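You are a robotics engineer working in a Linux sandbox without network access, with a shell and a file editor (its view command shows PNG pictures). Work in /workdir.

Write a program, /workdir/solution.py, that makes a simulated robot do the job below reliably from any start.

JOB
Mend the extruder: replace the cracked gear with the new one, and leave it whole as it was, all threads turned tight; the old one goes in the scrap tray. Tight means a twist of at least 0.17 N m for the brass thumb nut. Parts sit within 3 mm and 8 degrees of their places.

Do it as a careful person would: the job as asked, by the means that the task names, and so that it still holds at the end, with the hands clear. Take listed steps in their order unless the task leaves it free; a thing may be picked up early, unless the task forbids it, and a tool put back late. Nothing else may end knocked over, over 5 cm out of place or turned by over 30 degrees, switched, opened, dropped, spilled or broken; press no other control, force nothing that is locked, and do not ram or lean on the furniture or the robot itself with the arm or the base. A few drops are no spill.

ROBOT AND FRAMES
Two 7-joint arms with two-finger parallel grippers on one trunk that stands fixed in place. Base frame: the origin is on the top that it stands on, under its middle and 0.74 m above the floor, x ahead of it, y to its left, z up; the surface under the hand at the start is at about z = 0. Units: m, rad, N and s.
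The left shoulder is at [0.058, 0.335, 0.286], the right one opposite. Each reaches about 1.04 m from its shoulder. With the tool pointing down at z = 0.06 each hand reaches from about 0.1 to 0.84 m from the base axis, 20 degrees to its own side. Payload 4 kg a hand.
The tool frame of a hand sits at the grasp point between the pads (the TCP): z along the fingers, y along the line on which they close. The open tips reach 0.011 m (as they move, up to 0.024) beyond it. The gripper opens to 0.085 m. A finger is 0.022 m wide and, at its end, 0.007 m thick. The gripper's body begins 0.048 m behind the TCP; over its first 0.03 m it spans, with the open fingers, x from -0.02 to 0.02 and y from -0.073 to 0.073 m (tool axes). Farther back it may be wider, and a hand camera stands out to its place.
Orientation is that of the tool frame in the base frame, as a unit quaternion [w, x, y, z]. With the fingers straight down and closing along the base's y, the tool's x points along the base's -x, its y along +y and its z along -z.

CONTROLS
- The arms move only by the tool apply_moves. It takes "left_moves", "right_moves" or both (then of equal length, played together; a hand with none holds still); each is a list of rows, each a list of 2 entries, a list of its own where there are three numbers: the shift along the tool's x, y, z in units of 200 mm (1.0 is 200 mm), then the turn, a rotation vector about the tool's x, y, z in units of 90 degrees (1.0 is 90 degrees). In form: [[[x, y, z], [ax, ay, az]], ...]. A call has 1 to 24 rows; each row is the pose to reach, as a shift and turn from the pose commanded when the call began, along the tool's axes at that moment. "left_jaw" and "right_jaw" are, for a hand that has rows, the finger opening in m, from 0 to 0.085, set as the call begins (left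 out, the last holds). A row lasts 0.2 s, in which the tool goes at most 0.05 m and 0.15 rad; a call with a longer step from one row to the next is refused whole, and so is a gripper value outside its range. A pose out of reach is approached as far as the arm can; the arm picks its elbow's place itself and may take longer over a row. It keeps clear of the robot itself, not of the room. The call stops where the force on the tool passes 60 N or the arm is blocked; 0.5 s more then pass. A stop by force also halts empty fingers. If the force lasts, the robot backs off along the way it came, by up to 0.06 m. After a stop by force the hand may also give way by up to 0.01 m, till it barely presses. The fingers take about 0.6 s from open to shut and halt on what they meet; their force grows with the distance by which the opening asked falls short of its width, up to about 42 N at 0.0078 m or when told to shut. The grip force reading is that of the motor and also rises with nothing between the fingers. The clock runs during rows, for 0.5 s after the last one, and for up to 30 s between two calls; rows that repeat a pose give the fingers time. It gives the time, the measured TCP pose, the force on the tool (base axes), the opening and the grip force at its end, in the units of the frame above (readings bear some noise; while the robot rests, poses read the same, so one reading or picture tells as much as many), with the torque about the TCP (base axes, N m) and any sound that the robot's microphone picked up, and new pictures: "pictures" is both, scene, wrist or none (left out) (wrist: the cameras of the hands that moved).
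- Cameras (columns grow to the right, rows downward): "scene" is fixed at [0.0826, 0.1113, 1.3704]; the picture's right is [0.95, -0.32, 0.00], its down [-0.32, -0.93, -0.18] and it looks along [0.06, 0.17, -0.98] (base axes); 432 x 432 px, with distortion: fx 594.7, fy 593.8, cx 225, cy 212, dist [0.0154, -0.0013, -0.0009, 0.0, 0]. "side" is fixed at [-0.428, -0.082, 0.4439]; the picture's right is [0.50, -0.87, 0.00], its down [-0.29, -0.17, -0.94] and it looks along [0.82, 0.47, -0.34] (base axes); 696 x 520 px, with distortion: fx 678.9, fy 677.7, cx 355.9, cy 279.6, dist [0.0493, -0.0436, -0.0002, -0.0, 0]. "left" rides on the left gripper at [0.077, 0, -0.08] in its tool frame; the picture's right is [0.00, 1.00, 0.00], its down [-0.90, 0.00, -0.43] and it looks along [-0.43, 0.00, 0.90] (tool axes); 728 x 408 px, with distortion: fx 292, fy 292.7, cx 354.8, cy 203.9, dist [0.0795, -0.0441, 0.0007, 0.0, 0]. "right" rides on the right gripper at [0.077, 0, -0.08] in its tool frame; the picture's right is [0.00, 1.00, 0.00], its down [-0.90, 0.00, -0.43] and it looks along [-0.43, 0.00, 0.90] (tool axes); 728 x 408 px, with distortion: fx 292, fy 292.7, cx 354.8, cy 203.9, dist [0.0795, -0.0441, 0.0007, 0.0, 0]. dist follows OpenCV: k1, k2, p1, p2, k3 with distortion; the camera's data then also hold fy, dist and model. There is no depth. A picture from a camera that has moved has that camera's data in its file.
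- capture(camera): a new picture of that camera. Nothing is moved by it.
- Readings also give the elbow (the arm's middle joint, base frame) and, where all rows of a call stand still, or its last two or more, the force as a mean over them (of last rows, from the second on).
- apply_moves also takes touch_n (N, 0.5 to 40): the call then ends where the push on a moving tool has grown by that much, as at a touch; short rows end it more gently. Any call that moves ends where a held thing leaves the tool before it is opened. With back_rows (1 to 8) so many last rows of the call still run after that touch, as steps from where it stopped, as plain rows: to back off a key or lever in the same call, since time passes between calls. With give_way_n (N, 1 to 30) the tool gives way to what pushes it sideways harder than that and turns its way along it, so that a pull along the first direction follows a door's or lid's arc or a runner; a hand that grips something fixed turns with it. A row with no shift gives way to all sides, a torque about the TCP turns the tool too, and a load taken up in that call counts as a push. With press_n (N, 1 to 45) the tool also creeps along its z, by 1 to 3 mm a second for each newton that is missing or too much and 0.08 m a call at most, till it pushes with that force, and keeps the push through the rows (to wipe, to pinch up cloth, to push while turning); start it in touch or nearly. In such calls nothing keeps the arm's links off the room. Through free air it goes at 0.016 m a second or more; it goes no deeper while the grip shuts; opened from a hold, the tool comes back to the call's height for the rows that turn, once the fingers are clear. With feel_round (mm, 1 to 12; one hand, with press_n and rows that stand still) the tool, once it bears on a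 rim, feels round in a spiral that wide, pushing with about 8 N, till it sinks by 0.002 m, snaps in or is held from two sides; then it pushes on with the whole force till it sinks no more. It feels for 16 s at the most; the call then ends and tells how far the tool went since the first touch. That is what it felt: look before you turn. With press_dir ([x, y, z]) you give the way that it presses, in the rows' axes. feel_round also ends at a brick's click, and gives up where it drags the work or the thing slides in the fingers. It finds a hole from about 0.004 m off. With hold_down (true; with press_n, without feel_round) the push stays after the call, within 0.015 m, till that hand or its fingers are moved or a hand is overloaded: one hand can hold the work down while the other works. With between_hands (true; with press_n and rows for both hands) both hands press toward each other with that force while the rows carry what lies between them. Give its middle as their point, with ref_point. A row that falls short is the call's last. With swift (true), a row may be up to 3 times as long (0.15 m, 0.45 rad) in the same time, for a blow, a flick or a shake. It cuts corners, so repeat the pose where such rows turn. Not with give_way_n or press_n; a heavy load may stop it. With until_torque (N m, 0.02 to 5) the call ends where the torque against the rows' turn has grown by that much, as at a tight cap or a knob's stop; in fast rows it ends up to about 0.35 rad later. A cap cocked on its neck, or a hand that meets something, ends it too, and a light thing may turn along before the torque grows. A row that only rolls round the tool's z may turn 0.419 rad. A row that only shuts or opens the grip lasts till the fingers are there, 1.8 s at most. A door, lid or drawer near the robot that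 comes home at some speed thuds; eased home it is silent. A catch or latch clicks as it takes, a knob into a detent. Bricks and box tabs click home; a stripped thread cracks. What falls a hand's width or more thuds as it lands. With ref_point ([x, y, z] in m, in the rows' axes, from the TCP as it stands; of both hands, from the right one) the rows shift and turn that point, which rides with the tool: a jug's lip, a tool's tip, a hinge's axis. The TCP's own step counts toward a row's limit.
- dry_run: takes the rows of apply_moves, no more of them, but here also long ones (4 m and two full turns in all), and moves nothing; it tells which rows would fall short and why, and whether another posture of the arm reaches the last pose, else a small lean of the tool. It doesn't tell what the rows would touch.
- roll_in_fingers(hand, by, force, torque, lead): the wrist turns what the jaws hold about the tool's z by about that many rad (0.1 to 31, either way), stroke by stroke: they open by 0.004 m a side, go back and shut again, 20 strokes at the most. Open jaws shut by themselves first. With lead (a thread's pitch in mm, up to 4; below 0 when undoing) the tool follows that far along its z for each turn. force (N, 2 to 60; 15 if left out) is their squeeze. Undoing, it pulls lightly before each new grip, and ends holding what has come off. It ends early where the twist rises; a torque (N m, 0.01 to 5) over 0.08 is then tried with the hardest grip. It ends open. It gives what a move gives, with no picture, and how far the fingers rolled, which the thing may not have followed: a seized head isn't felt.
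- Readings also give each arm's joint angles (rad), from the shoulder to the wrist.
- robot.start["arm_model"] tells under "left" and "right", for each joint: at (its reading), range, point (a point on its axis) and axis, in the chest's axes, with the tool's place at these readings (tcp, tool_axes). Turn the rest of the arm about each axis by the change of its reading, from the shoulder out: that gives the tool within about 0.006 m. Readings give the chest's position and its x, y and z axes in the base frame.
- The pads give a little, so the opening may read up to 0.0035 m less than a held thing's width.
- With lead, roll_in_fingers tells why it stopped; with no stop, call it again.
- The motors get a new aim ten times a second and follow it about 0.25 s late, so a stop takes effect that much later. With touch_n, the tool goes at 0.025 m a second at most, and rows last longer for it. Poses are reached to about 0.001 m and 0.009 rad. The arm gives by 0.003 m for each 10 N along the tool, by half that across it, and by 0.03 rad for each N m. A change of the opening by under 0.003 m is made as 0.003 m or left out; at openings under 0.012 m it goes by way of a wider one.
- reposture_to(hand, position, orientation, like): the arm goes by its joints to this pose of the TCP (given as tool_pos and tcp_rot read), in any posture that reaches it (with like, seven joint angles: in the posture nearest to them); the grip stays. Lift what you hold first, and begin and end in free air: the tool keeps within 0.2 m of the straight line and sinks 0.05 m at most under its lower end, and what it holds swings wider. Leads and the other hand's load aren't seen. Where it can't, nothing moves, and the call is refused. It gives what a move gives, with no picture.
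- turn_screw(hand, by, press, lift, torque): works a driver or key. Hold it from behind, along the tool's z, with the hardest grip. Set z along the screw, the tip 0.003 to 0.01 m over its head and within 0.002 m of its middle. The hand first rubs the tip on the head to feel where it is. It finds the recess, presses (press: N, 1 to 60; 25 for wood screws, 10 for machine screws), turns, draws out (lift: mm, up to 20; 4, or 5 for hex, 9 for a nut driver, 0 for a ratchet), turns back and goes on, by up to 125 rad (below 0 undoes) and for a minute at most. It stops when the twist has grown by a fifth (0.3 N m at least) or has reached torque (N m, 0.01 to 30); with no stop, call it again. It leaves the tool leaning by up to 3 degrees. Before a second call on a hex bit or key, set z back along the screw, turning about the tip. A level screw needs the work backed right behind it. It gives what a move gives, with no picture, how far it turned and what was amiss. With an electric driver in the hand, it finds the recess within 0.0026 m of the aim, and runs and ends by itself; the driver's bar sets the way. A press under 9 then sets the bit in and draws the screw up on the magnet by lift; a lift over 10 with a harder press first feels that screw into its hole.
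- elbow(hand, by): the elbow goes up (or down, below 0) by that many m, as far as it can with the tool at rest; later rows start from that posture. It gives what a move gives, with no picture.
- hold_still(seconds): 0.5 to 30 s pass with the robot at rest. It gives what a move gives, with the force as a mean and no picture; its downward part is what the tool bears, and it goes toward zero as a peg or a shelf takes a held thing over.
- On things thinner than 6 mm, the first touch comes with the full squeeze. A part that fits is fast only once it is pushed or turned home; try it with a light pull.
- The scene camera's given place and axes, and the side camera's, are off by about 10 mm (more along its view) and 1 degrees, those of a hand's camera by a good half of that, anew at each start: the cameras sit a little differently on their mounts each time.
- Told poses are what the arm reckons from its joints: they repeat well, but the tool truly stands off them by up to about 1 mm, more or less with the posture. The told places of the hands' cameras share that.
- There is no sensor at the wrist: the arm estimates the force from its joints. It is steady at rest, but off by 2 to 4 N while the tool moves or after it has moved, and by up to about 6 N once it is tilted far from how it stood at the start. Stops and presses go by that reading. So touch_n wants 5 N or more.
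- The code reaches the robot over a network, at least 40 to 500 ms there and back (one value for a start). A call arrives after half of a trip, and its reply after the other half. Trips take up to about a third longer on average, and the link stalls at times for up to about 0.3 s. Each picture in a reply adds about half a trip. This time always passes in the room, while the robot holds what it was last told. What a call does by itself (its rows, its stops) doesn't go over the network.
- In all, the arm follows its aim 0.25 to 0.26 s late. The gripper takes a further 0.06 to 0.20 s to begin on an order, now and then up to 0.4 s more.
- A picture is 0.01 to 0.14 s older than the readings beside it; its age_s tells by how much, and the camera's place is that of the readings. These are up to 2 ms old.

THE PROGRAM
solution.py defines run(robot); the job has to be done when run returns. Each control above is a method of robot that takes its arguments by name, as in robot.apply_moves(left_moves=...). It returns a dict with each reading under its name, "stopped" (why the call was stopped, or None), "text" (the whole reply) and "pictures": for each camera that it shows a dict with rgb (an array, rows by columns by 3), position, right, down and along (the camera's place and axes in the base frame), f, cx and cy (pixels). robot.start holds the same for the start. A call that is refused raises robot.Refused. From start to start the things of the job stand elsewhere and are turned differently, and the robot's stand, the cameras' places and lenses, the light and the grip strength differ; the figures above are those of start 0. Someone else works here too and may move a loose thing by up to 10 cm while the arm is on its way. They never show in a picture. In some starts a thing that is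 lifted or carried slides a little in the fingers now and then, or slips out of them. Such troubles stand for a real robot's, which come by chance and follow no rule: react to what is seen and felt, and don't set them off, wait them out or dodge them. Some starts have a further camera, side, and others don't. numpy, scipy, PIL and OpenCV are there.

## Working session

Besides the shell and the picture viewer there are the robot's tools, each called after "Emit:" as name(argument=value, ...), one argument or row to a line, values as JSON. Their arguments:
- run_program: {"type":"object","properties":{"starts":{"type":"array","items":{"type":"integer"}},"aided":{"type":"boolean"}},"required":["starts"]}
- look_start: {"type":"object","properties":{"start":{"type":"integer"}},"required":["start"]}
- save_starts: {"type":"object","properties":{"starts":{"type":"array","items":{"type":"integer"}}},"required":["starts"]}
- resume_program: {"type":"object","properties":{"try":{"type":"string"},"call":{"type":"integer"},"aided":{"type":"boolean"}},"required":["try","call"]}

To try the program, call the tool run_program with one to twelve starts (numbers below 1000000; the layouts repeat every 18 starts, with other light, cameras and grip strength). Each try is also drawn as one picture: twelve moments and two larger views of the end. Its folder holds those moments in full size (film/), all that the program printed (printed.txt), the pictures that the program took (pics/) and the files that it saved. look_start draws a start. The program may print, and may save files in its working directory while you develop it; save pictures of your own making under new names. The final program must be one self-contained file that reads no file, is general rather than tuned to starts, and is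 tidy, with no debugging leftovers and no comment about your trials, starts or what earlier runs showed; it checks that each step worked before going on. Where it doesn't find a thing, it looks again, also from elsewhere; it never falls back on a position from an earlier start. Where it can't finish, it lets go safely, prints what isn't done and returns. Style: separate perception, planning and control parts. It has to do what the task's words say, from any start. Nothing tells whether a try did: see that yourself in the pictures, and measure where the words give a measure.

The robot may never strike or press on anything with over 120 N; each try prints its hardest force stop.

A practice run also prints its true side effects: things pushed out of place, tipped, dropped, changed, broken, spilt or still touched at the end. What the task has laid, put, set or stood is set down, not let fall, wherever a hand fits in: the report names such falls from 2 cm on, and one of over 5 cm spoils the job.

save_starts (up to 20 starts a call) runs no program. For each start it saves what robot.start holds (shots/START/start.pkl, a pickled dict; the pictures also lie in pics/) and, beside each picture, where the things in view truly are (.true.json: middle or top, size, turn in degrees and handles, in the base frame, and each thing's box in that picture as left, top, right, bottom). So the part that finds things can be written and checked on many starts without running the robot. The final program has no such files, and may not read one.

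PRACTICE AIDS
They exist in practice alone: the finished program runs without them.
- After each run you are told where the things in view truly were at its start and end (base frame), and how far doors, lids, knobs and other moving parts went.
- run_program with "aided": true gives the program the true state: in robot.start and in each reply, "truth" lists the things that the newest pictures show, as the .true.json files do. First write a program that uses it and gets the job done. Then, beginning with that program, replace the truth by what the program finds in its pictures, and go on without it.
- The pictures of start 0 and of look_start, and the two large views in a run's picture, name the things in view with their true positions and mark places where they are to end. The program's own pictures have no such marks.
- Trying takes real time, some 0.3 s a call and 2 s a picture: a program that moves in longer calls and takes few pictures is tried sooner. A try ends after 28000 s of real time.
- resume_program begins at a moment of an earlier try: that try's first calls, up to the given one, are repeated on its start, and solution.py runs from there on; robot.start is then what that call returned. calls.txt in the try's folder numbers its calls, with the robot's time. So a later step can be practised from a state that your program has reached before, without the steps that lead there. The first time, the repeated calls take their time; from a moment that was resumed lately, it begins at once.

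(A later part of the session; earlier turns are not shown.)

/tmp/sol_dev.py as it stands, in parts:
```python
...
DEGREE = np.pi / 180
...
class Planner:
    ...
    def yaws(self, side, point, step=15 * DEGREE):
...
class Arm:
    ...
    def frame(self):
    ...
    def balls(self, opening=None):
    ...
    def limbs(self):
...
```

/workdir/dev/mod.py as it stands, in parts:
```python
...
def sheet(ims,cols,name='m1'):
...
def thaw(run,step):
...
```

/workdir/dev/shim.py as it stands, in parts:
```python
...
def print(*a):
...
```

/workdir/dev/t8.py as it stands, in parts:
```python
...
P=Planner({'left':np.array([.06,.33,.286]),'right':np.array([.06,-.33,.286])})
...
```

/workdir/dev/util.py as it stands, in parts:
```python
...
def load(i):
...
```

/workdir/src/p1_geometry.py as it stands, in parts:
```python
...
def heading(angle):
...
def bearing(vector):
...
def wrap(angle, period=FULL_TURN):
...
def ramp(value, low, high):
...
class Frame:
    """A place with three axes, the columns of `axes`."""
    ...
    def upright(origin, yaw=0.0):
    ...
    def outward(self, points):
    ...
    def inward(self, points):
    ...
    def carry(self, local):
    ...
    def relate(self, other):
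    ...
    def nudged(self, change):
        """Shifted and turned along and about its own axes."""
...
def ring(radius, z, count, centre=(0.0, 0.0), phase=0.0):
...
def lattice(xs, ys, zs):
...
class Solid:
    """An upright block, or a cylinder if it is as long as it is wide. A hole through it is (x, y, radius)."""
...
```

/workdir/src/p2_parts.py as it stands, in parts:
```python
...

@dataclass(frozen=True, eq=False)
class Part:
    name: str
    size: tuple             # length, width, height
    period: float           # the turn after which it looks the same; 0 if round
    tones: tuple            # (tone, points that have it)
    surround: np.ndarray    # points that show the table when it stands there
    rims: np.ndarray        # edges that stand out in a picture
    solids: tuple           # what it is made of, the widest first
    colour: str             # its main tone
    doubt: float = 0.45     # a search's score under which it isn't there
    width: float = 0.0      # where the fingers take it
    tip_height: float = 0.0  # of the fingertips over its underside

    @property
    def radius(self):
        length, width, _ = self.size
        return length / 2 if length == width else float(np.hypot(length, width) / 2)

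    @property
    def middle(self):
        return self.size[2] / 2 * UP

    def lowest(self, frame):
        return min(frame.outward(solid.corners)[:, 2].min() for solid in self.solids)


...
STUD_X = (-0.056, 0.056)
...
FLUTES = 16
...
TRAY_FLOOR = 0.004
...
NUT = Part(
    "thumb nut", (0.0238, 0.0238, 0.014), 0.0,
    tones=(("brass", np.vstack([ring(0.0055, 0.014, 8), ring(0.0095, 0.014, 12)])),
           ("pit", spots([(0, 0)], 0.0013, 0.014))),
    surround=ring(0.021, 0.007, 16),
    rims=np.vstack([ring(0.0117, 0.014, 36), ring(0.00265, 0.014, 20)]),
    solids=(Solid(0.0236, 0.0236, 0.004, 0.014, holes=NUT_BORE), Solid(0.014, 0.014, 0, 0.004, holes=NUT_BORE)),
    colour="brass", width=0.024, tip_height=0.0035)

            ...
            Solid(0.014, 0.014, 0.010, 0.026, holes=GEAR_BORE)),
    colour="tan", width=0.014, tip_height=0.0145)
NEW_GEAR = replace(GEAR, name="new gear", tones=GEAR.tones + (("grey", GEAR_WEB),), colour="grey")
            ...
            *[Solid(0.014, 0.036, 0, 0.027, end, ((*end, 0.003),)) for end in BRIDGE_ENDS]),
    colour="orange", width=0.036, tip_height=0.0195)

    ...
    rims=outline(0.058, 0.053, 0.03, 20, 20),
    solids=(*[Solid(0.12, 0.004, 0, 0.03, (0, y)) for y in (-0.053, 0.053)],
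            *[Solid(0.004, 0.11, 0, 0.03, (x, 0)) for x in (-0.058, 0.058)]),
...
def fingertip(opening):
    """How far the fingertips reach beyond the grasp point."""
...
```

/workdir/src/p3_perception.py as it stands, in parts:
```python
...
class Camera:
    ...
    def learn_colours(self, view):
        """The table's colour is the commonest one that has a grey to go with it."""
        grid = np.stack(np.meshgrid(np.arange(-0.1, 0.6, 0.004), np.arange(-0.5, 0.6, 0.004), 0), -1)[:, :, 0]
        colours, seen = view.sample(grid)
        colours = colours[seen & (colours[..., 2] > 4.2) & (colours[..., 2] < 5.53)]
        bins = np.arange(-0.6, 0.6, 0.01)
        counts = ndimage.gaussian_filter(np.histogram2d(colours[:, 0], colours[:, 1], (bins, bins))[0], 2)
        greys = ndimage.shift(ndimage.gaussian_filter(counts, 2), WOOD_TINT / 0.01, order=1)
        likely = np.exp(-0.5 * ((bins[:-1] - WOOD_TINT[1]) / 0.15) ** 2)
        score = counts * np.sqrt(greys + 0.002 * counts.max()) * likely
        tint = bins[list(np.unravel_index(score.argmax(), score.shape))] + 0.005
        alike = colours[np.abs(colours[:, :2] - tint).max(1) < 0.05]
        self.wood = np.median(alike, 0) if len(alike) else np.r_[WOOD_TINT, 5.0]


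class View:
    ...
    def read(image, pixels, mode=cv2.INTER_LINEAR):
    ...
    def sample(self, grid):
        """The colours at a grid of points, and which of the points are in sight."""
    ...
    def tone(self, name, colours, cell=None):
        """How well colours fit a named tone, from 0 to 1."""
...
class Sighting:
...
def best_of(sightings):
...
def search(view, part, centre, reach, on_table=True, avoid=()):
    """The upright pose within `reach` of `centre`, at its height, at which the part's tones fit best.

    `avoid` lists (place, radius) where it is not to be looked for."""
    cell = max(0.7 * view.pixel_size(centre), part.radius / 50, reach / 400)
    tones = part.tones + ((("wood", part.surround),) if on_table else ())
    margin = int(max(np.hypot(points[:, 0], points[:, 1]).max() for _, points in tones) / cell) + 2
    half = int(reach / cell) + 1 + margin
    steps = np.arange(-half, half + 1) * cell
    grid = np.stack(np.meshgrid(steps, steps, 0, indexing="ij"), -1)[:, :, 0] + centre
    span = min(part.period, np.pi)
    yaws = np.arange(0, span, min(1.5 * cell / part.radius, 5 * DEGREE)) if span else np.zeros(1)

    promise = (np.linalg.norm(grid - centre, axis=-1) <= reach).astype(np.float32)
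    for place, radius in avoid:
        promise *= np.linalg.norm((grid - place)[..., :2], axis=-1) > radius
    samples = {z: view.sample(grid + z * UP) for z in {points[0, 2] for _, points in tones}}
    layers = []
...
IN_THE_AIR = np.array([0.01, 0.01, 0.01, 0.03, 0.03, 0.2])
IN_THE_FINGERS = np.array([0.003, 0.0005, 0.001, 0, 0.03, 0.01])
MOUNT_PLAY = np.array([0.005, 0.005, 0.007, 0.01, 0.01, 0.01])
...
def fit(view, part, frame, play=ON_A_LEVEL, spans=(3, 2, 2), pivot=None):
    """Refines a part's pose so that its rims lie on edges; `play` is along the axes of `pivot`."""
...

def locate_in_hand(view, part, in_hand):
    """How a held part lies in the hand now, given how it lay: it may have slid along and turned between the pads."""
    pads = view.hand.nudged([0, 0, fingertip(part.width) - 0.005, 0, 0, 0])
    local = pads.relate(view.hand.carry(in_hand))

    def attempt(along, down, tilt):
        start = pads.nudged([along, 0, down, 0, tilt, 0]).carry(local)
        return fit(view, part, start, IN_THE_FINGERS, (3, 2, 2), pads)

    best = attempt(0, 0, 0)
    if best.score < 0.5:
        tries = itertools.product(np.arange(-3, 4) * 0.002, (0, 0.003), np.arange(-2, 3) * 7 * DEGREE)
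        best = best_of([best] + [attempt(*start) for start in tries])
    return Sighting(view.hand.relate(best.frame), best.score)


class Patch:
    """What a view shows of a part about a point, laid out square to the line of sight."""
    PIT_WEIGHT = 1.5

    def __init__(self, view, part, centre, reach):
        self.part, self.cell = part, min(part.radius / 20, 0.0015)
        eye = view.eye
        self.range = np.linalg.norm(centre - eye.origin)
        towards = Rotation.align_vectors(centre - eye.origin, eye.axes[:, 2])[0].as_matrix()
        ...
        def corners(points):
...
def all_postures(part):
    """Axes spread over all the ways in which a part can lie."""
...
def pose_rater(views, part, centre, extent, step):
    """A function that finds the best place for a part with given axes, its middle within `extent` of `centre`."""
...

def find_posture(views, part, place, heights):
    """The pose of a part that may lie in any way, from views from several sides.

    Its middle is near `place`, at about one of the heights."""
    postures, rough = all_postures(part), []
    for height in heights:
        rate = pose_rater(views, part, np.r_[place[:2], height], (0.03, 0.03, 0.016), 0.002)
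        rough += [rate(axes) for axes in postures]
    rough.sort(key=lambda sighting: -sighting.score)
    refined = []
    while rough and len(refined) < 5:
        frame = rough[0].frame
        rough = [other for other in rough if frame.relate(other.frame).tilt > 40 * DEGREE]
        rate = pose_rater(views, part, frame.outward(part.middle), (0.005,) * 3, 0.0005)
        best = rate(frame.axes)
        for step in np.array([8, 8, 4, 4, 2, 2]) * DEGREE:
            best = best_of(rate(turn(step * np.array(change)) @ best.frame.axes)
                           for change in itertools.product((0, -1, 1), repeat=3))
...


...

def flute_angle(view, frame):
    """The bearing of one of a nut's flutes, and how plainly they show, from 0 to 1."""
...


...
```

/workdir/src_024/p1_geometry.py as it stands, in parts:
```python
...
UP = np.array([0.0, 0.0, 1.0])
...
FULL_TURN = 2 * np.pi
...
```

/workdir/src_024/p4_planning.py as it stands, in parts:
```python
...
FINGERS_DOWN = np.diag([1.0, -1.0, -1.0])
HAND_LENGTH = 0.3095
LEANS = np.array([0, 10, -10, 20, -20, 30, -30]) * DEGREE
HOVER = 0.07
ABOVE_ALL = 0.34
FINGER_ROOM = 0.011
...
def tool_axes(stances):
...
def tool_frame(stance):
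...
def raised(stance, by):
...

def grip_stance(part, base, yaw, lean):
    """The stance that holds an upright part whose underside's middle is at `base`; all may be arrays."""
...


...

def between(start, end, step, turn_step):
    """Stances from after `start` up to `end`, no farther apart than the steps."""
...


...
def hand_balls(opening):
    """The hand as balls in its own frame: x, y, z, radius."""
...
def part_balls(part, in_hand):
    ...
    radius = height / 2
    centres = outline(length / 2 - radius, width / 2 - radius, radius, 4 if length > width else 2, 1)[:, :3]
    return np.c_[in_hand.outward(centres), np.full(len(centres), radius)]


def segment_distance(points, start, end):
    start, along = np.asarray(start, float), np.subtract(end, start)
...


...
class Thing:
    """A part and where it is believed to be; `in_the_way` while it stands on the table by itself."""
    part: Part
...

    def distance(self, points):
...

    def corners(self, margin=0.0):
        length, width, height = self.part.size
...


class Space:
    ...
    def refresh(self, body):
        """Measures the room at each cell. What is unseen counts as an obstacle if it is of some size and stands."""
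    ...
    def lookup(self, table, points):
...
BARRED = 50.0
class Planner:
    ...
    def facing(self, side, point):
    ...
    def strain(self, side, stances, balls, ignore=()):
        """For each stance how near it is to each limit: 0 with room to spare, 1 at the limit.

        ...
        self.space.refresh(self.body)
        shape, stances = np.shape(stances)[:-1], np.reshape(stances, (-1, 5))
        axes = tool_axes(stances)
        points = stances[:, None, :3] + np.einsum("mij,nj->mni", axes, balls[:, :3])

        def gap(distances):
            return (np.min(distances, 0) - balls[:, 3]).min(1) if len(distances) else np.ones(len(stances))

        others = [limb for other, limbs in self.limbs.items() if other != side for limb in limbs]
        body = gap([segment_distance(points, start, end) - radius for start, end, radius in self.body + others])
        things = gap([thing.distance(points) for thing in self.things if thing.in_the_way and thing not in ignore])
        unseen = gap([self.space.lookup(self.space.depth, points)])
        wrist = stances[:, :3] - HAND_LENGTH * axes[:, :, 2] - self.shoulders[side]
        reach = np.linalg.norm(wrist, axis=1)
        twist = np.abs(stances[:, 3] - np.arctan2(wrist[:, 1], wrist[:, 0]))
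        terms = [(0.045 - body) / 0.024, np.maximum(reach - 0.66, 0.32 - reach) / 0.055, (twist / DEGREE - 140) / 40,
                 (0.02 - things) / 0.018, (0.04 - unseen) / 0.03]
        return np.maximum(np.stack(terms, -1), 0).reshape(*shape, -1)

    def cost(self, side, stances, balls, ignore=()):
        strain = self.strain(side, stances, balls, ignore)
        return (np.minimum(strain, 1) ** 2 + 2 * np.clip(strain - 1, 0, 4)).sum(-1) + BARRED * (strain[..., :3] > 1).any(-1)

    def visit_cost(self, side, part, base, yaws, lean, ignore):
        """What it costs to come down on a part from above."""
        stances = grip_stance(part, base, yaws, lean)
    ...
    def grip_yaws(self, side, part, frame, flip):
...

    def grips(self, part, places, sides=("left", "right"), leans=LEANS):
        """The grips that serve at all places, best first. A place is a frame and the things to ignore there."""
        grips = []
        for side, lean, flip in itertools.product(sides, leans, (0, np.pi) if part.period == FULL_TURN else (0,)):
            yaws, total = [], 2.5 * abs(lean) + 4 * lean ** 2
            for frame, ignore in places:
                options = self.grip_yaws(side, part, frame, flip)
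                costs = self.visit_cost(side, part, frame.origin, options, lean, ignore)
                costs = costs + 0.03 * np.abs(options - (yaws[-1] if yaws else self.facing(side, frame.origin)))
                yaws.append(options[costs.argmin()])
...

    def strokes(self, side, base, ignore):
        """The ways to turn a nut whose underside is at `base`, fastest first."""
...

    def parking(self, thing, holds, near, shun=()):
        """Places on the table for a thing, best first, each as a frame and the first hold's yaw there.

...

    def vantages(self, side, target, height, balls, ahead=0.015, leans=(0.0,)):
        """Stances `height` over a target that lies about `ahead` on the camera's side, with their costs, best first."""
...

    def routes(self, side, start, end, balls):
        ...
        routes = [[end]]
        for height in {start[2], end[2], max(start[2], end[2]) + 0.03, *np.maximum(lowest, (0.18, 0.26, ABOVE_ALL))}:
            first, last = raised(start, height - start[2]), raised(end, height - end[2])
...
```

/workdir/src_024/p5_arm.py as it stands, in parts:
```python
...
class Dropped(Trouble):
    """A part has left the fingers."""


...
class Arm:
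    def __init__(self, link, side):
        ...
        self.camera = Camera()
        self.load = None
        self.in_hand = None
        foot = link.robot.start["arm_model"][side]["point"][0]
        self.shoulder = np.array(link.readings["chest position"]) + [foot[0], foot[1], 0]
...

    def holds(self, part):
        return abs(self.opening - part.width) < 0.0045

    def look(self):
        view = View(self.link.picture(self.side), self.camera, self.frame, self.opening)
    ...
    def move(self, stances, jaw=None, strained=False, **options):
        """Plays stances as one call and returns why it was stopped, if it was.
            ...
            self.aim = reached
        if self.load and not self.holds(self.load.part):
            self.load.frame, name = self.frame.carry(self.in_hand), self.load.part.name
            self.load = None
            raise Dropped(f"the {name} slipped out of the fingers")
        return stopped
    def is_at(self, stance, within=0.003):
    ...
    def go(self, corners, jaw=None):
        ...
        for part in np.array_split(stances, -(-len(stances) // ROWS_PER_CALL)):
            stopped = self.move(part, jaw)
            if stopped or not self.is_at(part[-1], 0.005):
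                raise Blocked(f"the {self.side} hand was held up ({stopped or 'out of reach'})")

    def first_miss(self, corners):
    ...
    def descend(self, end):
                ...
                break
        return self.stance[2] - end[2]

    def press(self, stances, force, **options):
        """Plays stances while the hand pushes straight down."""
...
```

View /workdir/pics/m1.png

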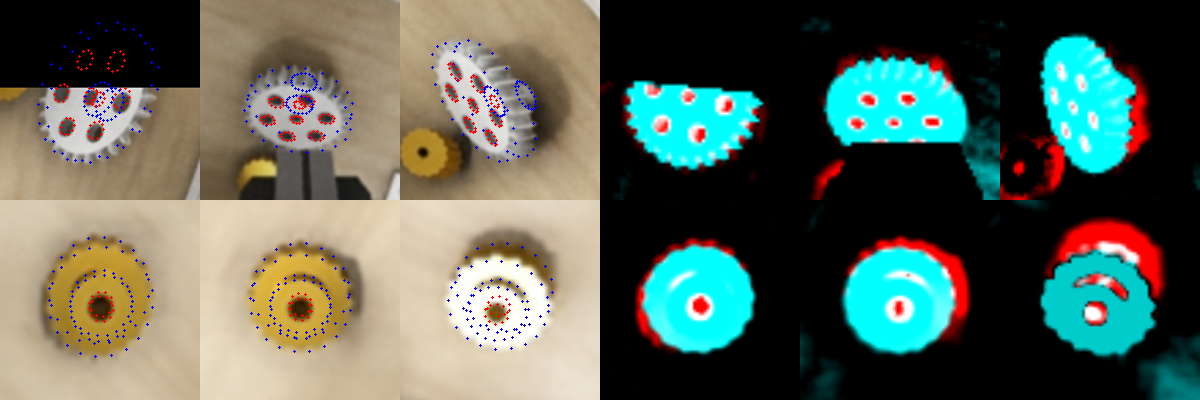

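```bash
cd /workdir && python - <<'EOF'
import pickle,numpy as np
np.set_printoptions(precision=3,suppress=True)
s=pickle.load(open('shots/0/start.pkl','rb')); m=s['arm_model']['right']
print(np.degrees(np.array(m['range']))); print(np.array(m['point']))
EOF
grep -h " dry " runs/024_*/log.txt | sed 's/.*fall short: //; s/[0-9.]* m and.*//; s/rows\? [0-9-]*//g' | sort | uniq -c
```

```text
[[-175.  175.]
 [-126.  126.]
 [-175.  175.]
 [   2.  145.]
 [-175.  175.]
 [-117.  117.]
 [-175.  175.]]
[[ 0.06  -0.33  -0.128]
 [ 0.064 -0.334  0.   ]
 [ 0.123 -0.28   0.195]
 [ 0.174 -0.218  0.389]
 [ 0.307 -0.069  0.33 ]
 [ 0.376  0.005  0.299]
 [ 0.376  0.005  0.132]]
      1  (: joint 6 at its end (1 is at the shoulder); short by 
      7  (: the arm would meet the other arm; short by 
      1 , 18 (: the arm would meet the other arm; short by 
      2 , 18, 19 (: the arm would meet the other arm; short by 
      1 , 19 (: the arm would meet the other arm; short by 
      3 , 20, 21 (: the arm would meet the other arm; short by 
      1 , 20, 21, 22 (: the arm would meet the other arm; short by 
      1 , 3, 4, 5, 6, 7, 8, 9, 10, 11, 12, 13, 14, 15 (: the arm would meet the other arm; short by 
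      1 , 4, 5, 6, 7, 8, 9, 10, 11, 12, 13, 14, 15 (: the arm would meet the other arm; short by 
```

```bash
cd /workdir && python - <<'EOF'
p='/workdir/src/p4_planning.py'; s=open(p).read()
old=s[s.index("        shape, stances = np.shape(stances)[:-1]"):s.index("    def cost(self, side")]
new='''        shape, stances = np.shape(stances)[:-1], np.reshape(stances, (-1, 5))
        axes = tool_axes(stances)
        wrist = stances[:, :3] - HAND_LENGTH * axes[:, :, 2]
        span = wrist - self.shoulders[side]
        forearm = forearm_direction(span)
        points = np.concatenate([stances[:, None, :3] + np.einsum("mij,nj->mni", axes, balls[:, :3]),
                                 wrist[:, None] - np.array([[0.06], [0.12]]) * forearm[:, None]], 1)
        radii = np.r_[balls[:, 3], 0.04, 0.04]

        def gap(distances):
            return (np.min(distances, 0) - radii).min(1) if len(distances) else np.ones(len(stances))

        others = [limb for other, limbs in self.limbs.items() if other != side for limb in limbs]
        body = gap([segment_distance(points, start, end) - radius for start, end, radius in self.body + others])
        things = gap([thing.distance(points) for thing in self.things if thing.in_the_way and thing not in ignore])
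        unseen = gap([self.space.lookup(self.space.depth, points)])
        reach = np.linalg.norm(span, axis=1)
        bend = np.arccos(np.clip((forearm * axes[:, :, 2]).sum(1), -1, 1)) / DEGREE
        twist = np.abs(stances[:, 3] - np.arctan2(span[:, 1], span[:, 0])) / DEGREE
        joints = np.max([(reach - 0.66) / 0.055, (0.32 - reach) / 0.055, (bend - 104) / 10, (25 - bend) / 15], 0)
        terms = [(0.045 - body) / 0.024, joints, (twist - 140) / 40, (0.02 - things) / 0.018, (0.04 - unseen) / 0.03]
        return np.maximum(np.stack(terms, -1), 0).reshape(*shape, -1)

'''
s=s.replace(old,new).replace('''def segment_distance(''','''def forearm_direction(spans):
    """From the elbow to the wrist, for wrists at these spans from the shoulder, with the elbow up."""
    reach = np.linalg.norm(spans, axis=1)
    dip = np.arccos(np.clip((reach ** 2 + FOREARM ** 2 - UPPER_ARM ** 2) / (2 * reach * FOREARM), -1, 1))
    slope, way = np.arcsin(spans[:, 2] / reach) - dip, np.arctan2(spans[:, 1], spans[:, 0])
    return np.c_[np.cos(slope) * np.cos(way), np.cos(slope) * np.sin(way), np.sin(slope)]


def segment_distance(''').replace("HAND_LENGTH = 0.3095\n","UPPER_ARM = 0.421\nFOREARM = 0.314\nHAND_LENGTH = 0.3095\n")
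open(p,'w').write(s)
EOF
cat > dev/t16.py <<'EOF'
from mod import *
ims=[]
for run in ['024_start%d'%k for k in (1,3,4,13,17,2,25)]+['018_start6','018_start12']:
    R=thaw(run,1); P=R.planner; P.limbs={s:[] for s in R.arms}; P.space.refresh(P.body)
    xs,ys=np.arange(-.1,.6,.02),np.arange(-.2,.6,.02); G=lattice(xs,ys,0)[:,:,0]
    room=P.space.lookup(P.space.elbow_room,G)
    for t in P.things:
        if t.in_the_way: room=np.minimum(room,t.distance(G))
    ok=room>0.035; B=G[ok]; leans=np.arange(-60,46,15)*DEGREE; im=np.zeros(G.shape[:2]+(3,),np.uint8); im[room>0]=50; out=[run]
    feas={}
    for side in ('right','left'):
        mid=np.array([[P.facing(side,b)] for b in B]); yaws=mid+np.arange(-165,166,15)*DEGREE
        feas[side]=np.stack([(P.strain(side,grip_stance(NUT,B[:,None],yaws,l),hand_balls(.035))<=1).all(-1) for l in leans],-1)
    for side,ch in (('right',2),('left',1)):
        f=feas[side]; span=np.where(f,leans,-9).max(-1)-np.where(f,leans,9).min(-1); best=span.max(1)/DEGREE*feas['right'][...,4].any(1)
        v=np.zeros(G.shape[:2]); v[ok]=best; im[...,ch]=np.where(v>=89,255,np.where(v>=74,150,im[...,ch])); out.append((side,int((best>=89).sum()),int((best>=74).sum())))
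    print(out); ims.append(cv2.resize(im[::-1,::-1],None,fx=8,fy=8,interpolation=cv2.INTER_NEAREST))
sheet(ims,3)
EOF
cd dev && python t16.py
```

```text
['024_start1', ('right', 5, 34), ('left', 37, 47)]
['024_start3', ('right', 3, 38), ('left', 6, 37)]
['024_start4', ('right', 1, 30), ('left', 36, 54)]
['024_start13', ('right', 0, 0), ('left', 0, 0)]
['024_start17', ('right', 0, 0), ('left', 0, 0)]
['024_start2', ('right', 7, 21), ('left', 4, 15)]
['024_start25', ('right', 15, 47), ('left', 11, 36)]
['018_start6', ('right', 0, 0), ('left', 0, 0)]
['018_start12', ('right', 0, 0), ('left', 0, 0)]
```

View /workdir/pics/m1.png

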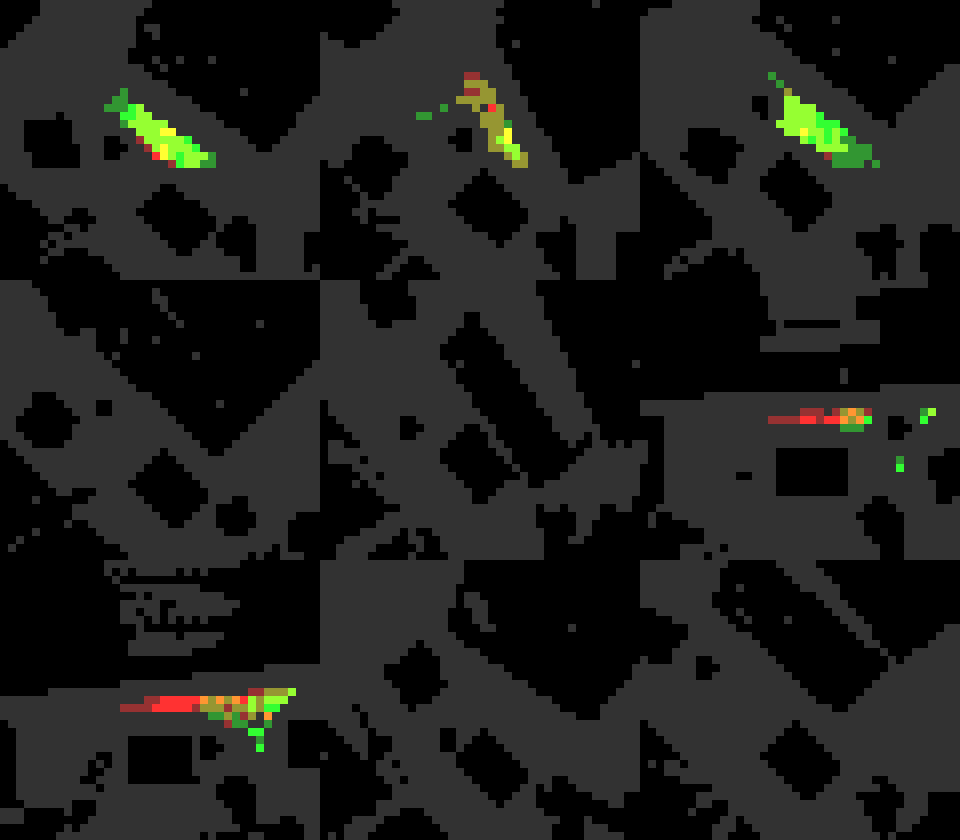

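```bash
cd /workdir/dev && sed -i 's/f=feas\[side\]; span=.*$/f=feas[side].any(1); best=(np.where(f,leans,-9).max(-1)-np.where(f,leans,9).min(-1))\/DEGREE*feas["right"][...,4].any(1)/' t16.py && python t16.py
```

```text
['024_start1', ('right', 77, 80), ('left', 74, 74)]
['024_start3', ('right', 113, 118), ('left', 108, 108)]
['024_start4', ('right', 87, 91), ('left', 97, 98)]
['024_start13', ('right', 0, 0), ('left', 0, 0)]
['024_start17', ('right', 1, 4), ('left', 36, 36)]
['024_start2', ('right', 70, 74), ('left', 82, 83)]
['024_start25', ('right', 104, 105), ('left', 104, 104)]
['018_start6', ('right', 0, 0), ('left', 1, 3)]
['018_start12', ('right', 16, 28), ('left', 43, 43)]
```

```bash
cd /workdir/dev && cat > t17.py <<'EOF'
from mod import *
for run in ['024_start13','018_start6','024_start17']:
    R=thaw(run,1); P=R.planner; P.limbs={s:[] for s in R.arms}; P.space.refresh(P.body)
    xs,ys=np.arange(-.1,.6,.02),np.arange(-.2,.6,.02); G=lattice(xs,ys,0)[:,:,0]
    room=P.space.lookup(P.space.elbow_room,G)
    for t in P.things:
        if t.in_the_way: room=np.minimum(room,t.distance(G))
    B=G[room>0.028]; print(run,[(t.part.name,t.frame.origin[:2]) for t in P.things if t.in_the_way])
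    def best(side,l):
        mid=np.array([[P.facing(side,b)] for b in B]); yaws=mid+np.arange(-170,171,10)*DEGREE
        s=P.strain(side,grip_stance(NUT,B[:,None],yaws,l*DEGREE),hand_balls(.035)); k=s.max(-1).argmin(1); i=np.arange(len(B)); return s[i,k],yaws[i,k]
    ok=best('right',0)[0].max(1)<=1; print(' reachable upright',ok.sum(), B[ok][:,:2].mean(0))
    for side in ('right','left'):
        for l in (45,35,-35,-45,-55):
            s,y=best(side,l); m=s.max(1)+9*~ok; k=m.argmin(); print('  ',side,l,int((m<=1).sum()),B[k,:2],round(y[k]/DEGREE),s[k].round(2))
EOF
python t17.py; python t8.py 024_start13
```

```text
024_start13 [('extruder', array([0.0673, 0.1666])), ('new gear', array([0.2735, 0.3302])), ('scrap tray', array([0.2363, 0.4673]))]
 reachable upright 28 [0.2029 0.2743]
   right 45 1 [0.22 0.36] 237 [0.75 0.08 0.27 0.87 0.  ]
   right 35 1 [0.22 0.36] 237 [0.75 0.59 0.33 0.87 0.  ]
   right -35 8 [0.24 0.28] 34 [0.  0.  0.  0.5 0. ]
   right -45 2 [0.22 0.36] 57 [0.75 0.08 0.   0.87 0.  ]
   right -55 0 [0.22 0.36] 67 [0.46 0.   0.   1.33 0.39]
   left 45 0 [0.26 0.26] -129 [0.   1.12 0.   1.4  1.28]
   left 35 1 [0.16 0.24] 28 [0.   0.97 0.   0.08 0.89]
   left -35 1 [0.16 0.24] -152 [0.   0.97 0.29 0.08 0.89]
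   left -45 0 [0.26 0.26] 51 [0.   1.12 0.   1.4  1.28]
   left -55 0 [0.22 0.36] 71 [0.3  1.29 0.08 1.19 1.38]
018_start6 [('extruder', array([0.0664, 0.1567])), ('new gear', array([0.1379, 0.269 ])), ('scrap tray', array([0.2912, 0.3449]))]
 reachable upright 25 [0.0376 0.2352]
   right 45 0 [-0.02  0.24] 228 [1.2  0.   0.   1.01 0.98]
   right 35 0 [-0.02  0.24] 218 [1.01 0.   0.   0.5  1.2 ]
   right -35 3 [0.22 0.28] 35 [0.11 0.   0.   0.75 0.  ]
   right -45 0 [-0.02  0.24] 48 [1.2  0.   0.   1.01 0.98]
   right -55 0 [-0.04  0.24] 70 [1.81 0.   0.   1.47 1.78]
   left 45 2 [0.18 0.32] 55 [0.   0.12 0.   0.85 0.  ]
   left 35 11 [0.2  0.28] 20 [0.   0.05 0.   0.19 0.07]
   left -35 10 [0.2  0.26] -147 [0.   0.37 0.33 0.17 0.  ]
   left -45 7 [0.2  0.26] -137 [0.   0.   0.32 0.4  0.  ]
   left -55 3 [0.18 0.22] -142 [0.   0.   0.29 0.68 0.  ]
024_start17 [('extruder', array([0.1297, 0.1965])), ('new gear', array([0.2193, 0.367 ])), ('scrap tray', array([0.5426, 0.4138]))]
 reachable upright 50 [0.3036 0.2184]
   right 45 2 [0.34 0.32] 207 [0.03 0.   0.   0.77 0.23]
   right 35 4 [0.34 0.32] 207 [0.   0.   0.   0.18 0.13]
   right -35 12 [0.32 0.32] 28 [0. 0. 0. 0. 0.]
   right -45 5 [0.34 0.32] 27 [0.03 0.   0.   0.09 0.23]
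   right -55 0 [0.56 0.16] 34 [0.   0.   0.   0.   1.28]
   left 45 38 [0.24 0.28] 24 [0. 0. 0. 0. 0.]
   left 35 41 [0.22 0.28] 13 [0. 0. 0. 0. 0.]
   left -35 41 [0.28 0.26] -128 [0.   0.   0.02 0.   0.04]
   left -45 38 [0.28 0.26] -128 [0.   0.   0.13 0.   0.08]
   left -55 37 [0.58 0.14] -90 [0.   0.   0.   0.   0.22]
```

View /workdir/pics/m1.png

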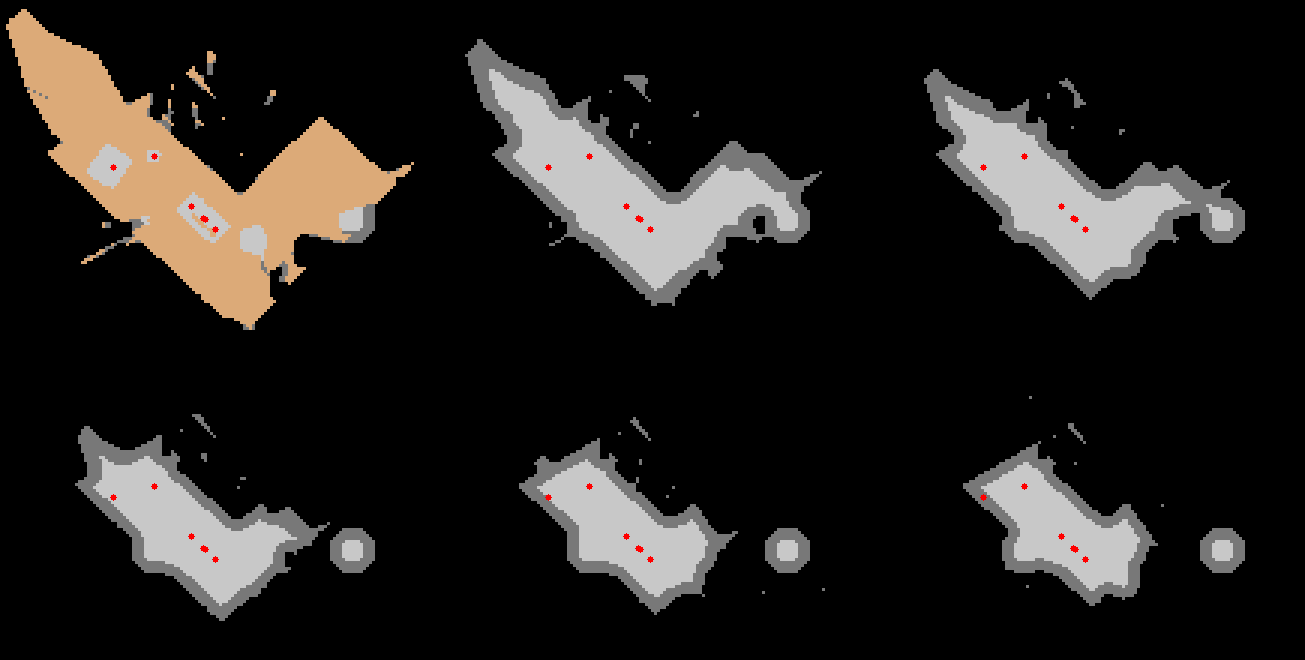

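```bash
cd /workdir && python - <<'EOF'
def sub(s,old,new):
    assert s.count(old)==1,(s.count(old),old); return s.replace(old,new)
def span(s,a,b,new):
    i=s.index(a); j=s.index(b,i) if b else len(s); return s[:i]+new+s[j:]

p='/workdir/src/p2_parts.py'; s=open(p).read()
s=span(s,'@dataclass(frozen=True, eq=False)','    @property\n    def radius','''@dataclass(frozen=True, eq=False)
class Part:
    name: str
    size: tuple              # length, width, height
    period: float            # the turn after which it looks the same; 0 if round
    tones: tuple             # (tone, points that have it)
    surround: np.ndarray     # points that show the table when it stands there
    rims: np.ndarray         # edges that stand out in a picture
    solids: tuple            # what it is made of
    colour: str              # its main tone
    doubt: float = 0.45      # a search's score under which it isn't there
    width: float = 0.0       # where the fingers take it
    tip_height: float = 0.0  # of the fingertips over its underside
    flank: tuple = ()        # the point by which it is taken when it has tipped over, and its width there

    @property
    def long(self):
        return self.size[0] > self.size[1]

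''')
s=sub(s,'''        return length / 2 if length == width else float(np.hypot(length, width) / 2)''','''        return float(np.hypot(length, width) / 2) if self.long else length / 2''')
s=sub(s,'tip_height=0.0035)','tip_height=0.0035, flank=((0, 0, 0.009), 0.024))')
s=sub(s,'tip_height=0.0145)','tip_height=0.0145, flank=((0, 0, 0.005), 0.056))')
s=sub(s,'tip_height=0.0195)','tip_height=0.0195, flank=((STUD_X[0], 0, 0.008), 0.014))')
s=sub(s,'solids=(*[Solid(0.12, 0.004','solids=(Solid(0.12, 0.11, 0, TRAY_FLOOR), *[Solid(0.12, 0.004')
open(p,'w').write(s)

p='/workdir/src/p3_perception.py'; s=open(p).read()
s=sub(s,'IN_THE_FINGERS = np.array([0.003, 0.0005, 0.001, 0, 0.03, 0.01])','IN_THE_FINGERS = np.array([0.0007, 0.0005, 0.003, 0, 0.03, 0.01])')
s=span(s,'def locate_in_hand(','class Patch','''def locate_in_hand(view, part, in_hand):
    """How a held part lies in the hand now, given how it lay: it may have slid down and turned between the pads."""
    pads = Frame.upright(view.hand.outward([0, 0, fingertip(part.width) - 0.005]), view.hand.yaw)
    local = pads.relate(view.hand.carry(in_hand))

    def attempt(sag, tilt):
        return fit(view, part, pads.nudged([0, 0, -sag, 0, tilt, 0]).carry(local), IN_THE_FINGERS, (3, 2, 2), pads)

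    best = attempt(0, 0)
    tries = itertools.product(np.arange(6) * 0.002, np.arange(-2, 3) * 7 * DEGREE)
    other = best_of(attempt(*start) for start in tries)
    best = other if other.score > best.score + 0.12 else best
    return Sighting(view.hand.relate(best.frame), best.score)


''')
s=span(s,'def find_posture(','    rough.sort','''def find_posture(views, part, centres):
    """The pose of a part that lies anyhow with its middle near one of the centres, from views from several sides."""
    postures, rough = all_postures(part), []
    for centre in centres:
        rate = pose_rater(views, part, centre, (0.03, 0.03, 0.016), 0.002)
        rough += [rate(axes) for axes in postures]
''')
s=sub(s,'class Patch:','''def glimpse(view, part, centre, reach, on_table, avoid):
    """Where within `reach` of `centre` something most like a part in any posture shows."""
    tones = tuple(tone for tone in part.tones if tone[0] != "pit") if part.tones[0][0] == part.colour else part.tones
    return search(view, replace(part, tones=tones), centre, reach, on_table, avoid)


class Patch:''')
s=span(s,'def flute_angle(',None,'''def flute_ripple(view, base):
    """The ripple that a nut's flutes make along its rim, as a phase at each point, and where that is in sight."""
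    rims = np.array([ring(radius, NUT.size[2], 10 * FLUTES)[:, :3] for radius in np.linspace(0.0105, 0.0125, 5)])
    colours, seen = view.sample(base + rims)
    detail = (colours - ndimage.uniform_filter1d(colours, 10, axis=1, mode="wrap")) * [1, 1, 0.5]
    wave = np.exp(1j * FLUTES * np.arctan2(rims[..., 1:2], rims[..., :1]))
    ripple = ndimage.uniform_filter1d(detail * wave, 20, axis=1, mode="wrap")
    return ripple / (np.abs(ripple) + 0.03), ndimage.minimum_filter1d(seen, 20, axis=1, mode="wrap")


def stillness(before, after, base):
    """From 1 if two views from one place show a nut's flutes alike, to -1 if it has turned by half a flute."""
    (first, seen), (second, seen_too) = flute_ripple(before, base), flute_ripple(after, base)
    first, second = first[seen & seen_too], second[seen & seen_too]
    return np.vdot(first, second).real / (np.linalg.norm(first) * np.linalg.norm(second) + 1e-9)


''')
s=sub(s,'''        grid = np.stack(np.meshgrid(np.arange(-0.1, 0.6, 0.004), np.arange(-0.5, 0.6, 0.004), 0), -1)[:, :, 0]
        colours, seen = view.sample(grid)''','''        colours, seen = view.sample(lattice(np.arange(-0.1, 0.6, 0.004), np.arange(-0.5, 0.6, 0.004), 0)[:, :, 0])''')
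s=sub(s,'np.stack(np.meshgrid(steps, steps, 0, indexing="ij"), -1)[:, :, 0] + centre','lattice(steps, steps, 0)[:, :, 0] + centre')
open(p,'w').write(s)

p='/workdir/src/p4_planning.py'; s=open(p).read()
s=sub(s,'HOVER = 0.07\n','STEEP_LEANS = np.arange(-60, 46, 5) * DEGREE\nHOVER = 0.07\nLIFT = 0.04\n')
s=span(s,'def grip_stance(','def between(','''def finger_drop(opening, lean):
    """How far the fingertips' lower corner is under the grasp point."""
    return fingertip(opening) * np.cos(lean) + 0.011 * abs(np.sin(lean))


def stance_over(point, aside, height, yaw, lean):
    """The stance that is `aside` from a point toward the camera, and `height` over it; point and yaw may be arrays."""
    point, yaw = np.asarray(point), np.asarray(yaw)
    return np.stack(np.broadcast_arrays(point[..., 0] + aside * np.cos(yaw), point[..., 1] + aside * np.sin(yaw),
                                        point[..., 2] + height, yaw, lean), -1)


def grip_stance(part, base, yaw, lean):
    """The stance that holds an upright part whose underside's middle is at `base`."""
    aside = (fingertip(part.width) - 0.005) * np.sin(lean)
    return stance_over(base, aside, part.tip_height + finger_drop(part.width, lean), yaw, lean)


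def pinch_stance(point, width, floor, yaw, lean):
    """The stance whose pads close on a point with their lower end, as far as the floor lets them."""
    corner = 0.008 * np.clip(lean / (40 * DEGREE), -1, 1) * ramp(point[2] - floor, 0.02, 0.008)
    aside = (fingertip(width) - 0.004) * np.sin(lean) - corner * np.cos(lean)
    return stance_over(point, aside, max(floor + 0.002 - point[2], -0.012) + finger_drop(width, lean), yaw, lean)


def level_lean(in_hand):
    """The lean at which a held part is upright."""
    return np.arctan2(-in_hand.axes[0, 2], -in_hand.axes[2, 2])


def placing_stance(in_hand, base, yaw):
    """The stance that holds a part upright at `base`, given how it lies in the hand."""
    stance = np.array([0, 0, 0, yaw, level_lean(in_hand)])
    stance[:3] = base - tool_axes(stance)[0] @ in_hand.origin
    return stance


def laying_stance(part, in_hand, opening, place, yaw, lean):
    """The stance with a held part's middle over a place, and the part or else the fingers down on it."""
    frame = tool_frame([0, 0, 0, yaw, lean]).carry(in_hand)
    height = max(-part.lowest(frame), finger_drop(opening, lean))
    return np.r_[place - frame.outward(part.middle) * [1, 1, 0] + height * UP, yaw, lean]


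def pointing(part, frame):
    """The bearing along which the fingers are to pass a part, or None if any will do."""
    if np.sin(frame.tilt) > (np.sin(TIPPED) if part.long else 0.2):
        return bearing(frame.axes[:, 2])
    return frame.yaw + np.pi / 2 * (frame.tilt > TIPPED) if part.long else None


def yaw_lead(in_hand, lean):
    """The hand's yaw less that of the part that it holds."""
    return -tool_frame([0, 0, 0, 0, lean]).carry(in_hand).yaw


''')
s=sub(s,'HOVER = 0.07\n','TIPPED = 45 * DEGREE\nHOVER = 0.07\n')
s=sub(s,'4 if length > width else 2','4 if part.long else 2')
s=span(s,'''    """A part and where it is believed''','    def corners(self, margin','''    """A part and where it is believed to be. It is not `in_the_way` while it is held or lost."""
    part: Part
    frame: Frame
    in_the_way: bool = True

    def distance(self, points):
        local = self.frame.inward(points)
        return np.min([solid.distance(local) for solid in self.part.solids], 0)

''')
s=sub(s,'''@dataclass
class Stroke:''','''@dataclass
class Hold:
    """How a hand holds a part. `lead` is the hand's yaw less the part's, or None if that is free."""
    side: str
    lean: float
    lead: float = None


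@dataclass
class Stroke:''')
s=span(s,'    def cost(self, side','    def grips(self','''    def cost(self, side, stances, balls, ignore=(), strict=False):
        """The robot's own limits bar a stance; if `strict`, so do the others."""
        strain = self.strain(side, stances, balls, ignore)
        barred = (strain[..., :5 if strict else 3] > 1).any(-1)
        return (np.minimum(strain, 1) ** 2 + 5 * np.clip(strain - 1, 0, 2)).sum(-1) + BARRED * barred

    def visit_cost(self, side, stances, width, ignore, strict=False):
        """What it costs to come down to stances from above, with the fingers open round something so wide."""
        balls = hand_balls(width + FINGER_ROOM)
        return np.max([self.cost(side, raised(stances, lift), balls, ignore, strict) for lift in (0, HOVER)], 0)

    def yaws_along(self, side, point, way):
        """The yaws that go along a bearing, one way round or the other; all yaws if it is None."""
        middle = self.facing(side, point)
        return self.yaws(side, point) if way is None else middle + wrap(way + np.array([0, np.pi]) - middle)

''')
s=sub(s,'(0, np.pi) if part.period == FULL_TURN else (0,)):','(0, 1) if part.long else (0,)):')
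s=sub(s,'''                options = self.grip_yaws(side, part, frame, flip)
                costs = self.visit_cost(side, part, frame.origin, options, lean, ignore)
''','''                options = self.yaws_along(side, frame.origin, pointing(part, frame))
                options = options[[flip]] if part.long else options
                costs = self.visit_cost(side, grip_stance(part, frame.origin, options, lean), part.width, ignore)
''')
s=sub(s,'''    def strokes(self, side''','''    def pinches(self, thing, failed):
        """The ways to take a part that lies anyhow, each as a side and a stance, and the part's width there.

        Those come first that can turn it farthest toward upright and are unlike the `failed` stances."""
        part, frame = thing.part, thing.frame
        point, width = part.flank if frame.tilt > TIPPED else ((0, 0, part.tip_height + 0.012), part.width)
        point, goal = frame.outward(point), max(frame.tilt - np.pi / 2, 20 * DEGREE)
        found = []
        for side, lean in itertools.product(self.shoulders, STEEP_LEANS):
            yaws = self.yaws_along(side, point, pointing(part, frame))
            stances = pinch_stance(point, width, max(part.lowest(frame), 0), yaws, lean)
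            for stance, cost in zip(stances, self.visit_cost(side, stances, width, [thing])):
                level = level_lean(tool_frame(stance).relate(frame))
                tilt = abs(level - np.clip(level, STEEP_LEANS[0], STEEP_LEANS[-1]))
                again = sum(np.linalg.norm((stance - other)[3:]) < 12 * DEGREE for other in failed)
                found.append((cost + 4 * max(tilt - goal, 0) + lean ** 2 + 2 * again, side, stance))
        return [entry[1:] for entry in sorted(found, key=lambda entry: entry[0]) if entry[0] < BARRED], width

    def strokes(self, side''')
s=span(s,'    def parking(self','    def vantages(','''    def parking(self, thing, holds, near, yaw_now, shun=()):
        """The best place on the table for a thing that all the holds reach, and the first hold's yaw there; or None."""
        self.space.refresh(self.body)
        part = thing.part
        length, width, _ = part.size
        steps = np.arange(-0.44, 0.45, 0.02)
        bases = lattice(near[0] + steps, near[1] + steps, 0).reshape(-1, 3)
        for place in shun:
            bases = bases[np.linalg.norm(bases - place * [1, 1, 0], axis=1) > 0.05]
        best, least = None, BARRED
        turns = [0.0] if holds[0].lead is None else np.arange(0, FULL_TURN, 15 * DEGREE)
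        for yaw in turns:
            cores = bases[:, None] + np.linspace(-1, 1, 3)[:, None] * (length - width) / 2 * heading(yaw)
            room = self.space.lookup(self.space.elbow_room, cores)
            for other in self.things:
                if other.in_the_way and other is not thing:
                    room = np.minimum(room, other.distance(cores) - 0.008)
            room = room.min(1) - width / 2
            costs = 4 * np.linalg.norm(bases - near * [1, 1, 0], axis=1) + 2.5 * ramp(room, 0.06, 0.012) ** 3
            chosen = np.flatnonzero(room > 0.012)
            chosen = chosen[np.argsort(costs[chosen])[:400 // len(turns) + 150]]
            if not len(chosen):
                continue
            places, costs, first = bases[chosen], costs[chosen], None
            for hold in holds:
                middle = np.array([[self.facing(hold.side, place)] for place in places])
                yaws = middle + (np.arange(-165, 166, 15) * DEGREE if hold.lead is None else wrap(yaw + hold.lead - middle))
                visits = self.visit_cost(hold.side, grip_stance(part, places[:, None], yaws, hold.lean), width, [thing], True)
                if first is None:
                    visits = visits + 0.12 * np.abs(yaws - yaw_now)
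                    first = yaws[np.arange(len(yaws)), visits.argmin(1)]
                costs = costs + visits.min(1)
            if costs.min() < least:
                best, least = (Frame.upright(places[costs.argmin()], yaw), first[costs.argmin()]), costs.min()
        return best

''')
s=sub(s,'(0.18, 0.26, ABOVE_ALL))}','(0.13, 0.18, 0.26, ABOVE_ALL, 0.39))}')
open(p,'w').write(s)

p='/workdir/src/p5_arm.py'; s=open(p).read()
s=sub(s,'''    """A part has left the fingers."""
''','''    """A part has left the fingers, or has toppled between them."""
''')
s=sub(s,'''        self.load = None
        self.in_hand = None
''','''        self.load = self.in_hand = self.held_width = None
''')
s=span(s,'    def holds(self, part)','    def look(self)','''    def holds(self, width):
        return abs(self.opening - width) < 0.0045

    def take(self, thing, in_hand):
        self.load, self.in_hand, self.held_width = thing, in_hand, self.opening
        thing.in_the_way = False

''')
s=sub(s,'not self.holds(self.load.part)','not self.holds(self.held_width)')
s=sub(s,'''            self.load.frame, name = self.frame.carry(self.in_hand), self.load.part.name
            self.load = None
''','''            self.load.frame, name = self.frame.carry(self.in_hand), self.load.part.name
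            self.load, self.fumbled = None, True
''')
s=sub(s,'''        self.load = self.in_hand = self.held_width = None
''','''        self.load = self.in_hand = self.held_width = None
        self.fumbled = False
''')
s=sub(s,'''            stopped = self.move(part, jaw)
''','''            stopped = self.move(part, jaw)
            if not stopped and not self.is_at(part[-1]) and self.is_at(part[-1], 0.015):
                stopped = self.move(part[-1:])
''')
s=sub(s,'''        return self.stance[2] - end[2]

''','''        gap = self.stance[2] - end[2]
        return gap if stopped or gap > 0.004 else 0.0

    def ease_up(self, height):
        """Lifts what the fingers hold by so much, gently; returns False if it holds fast."""
        top = raised(self.stance, height)
        stopped = self.move(between(self.stance, top, 0.005, 0.1), touch_n=13)
        return not stopped and self.is_at(top, 0.006)

''')
open(p,'w').write(s+'\n')
EOF
grep -n "def lookup" -A4 src/p4_planning.py; tail -c 200 src/p4_planning.py | cat -A | tail -3
```

```text
192:    def lookup(self, table, points):
193-        index = np.moveaxis((points - self.LOW) / self.CELL, -1, 0)
194-        return ndimage.map_coordinates(table, index[:table.ndim], order=1, mode="nearest")
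195-
196-
 for route, track, part in zip(routes, tracks, np.split(excess, np.cumsum([len(t) for t in tracks])))]$
        return [(routes[k], tracks[k]) for k in np.argsort(costs) if costs[k] < min(costs) + 6]$
$
```

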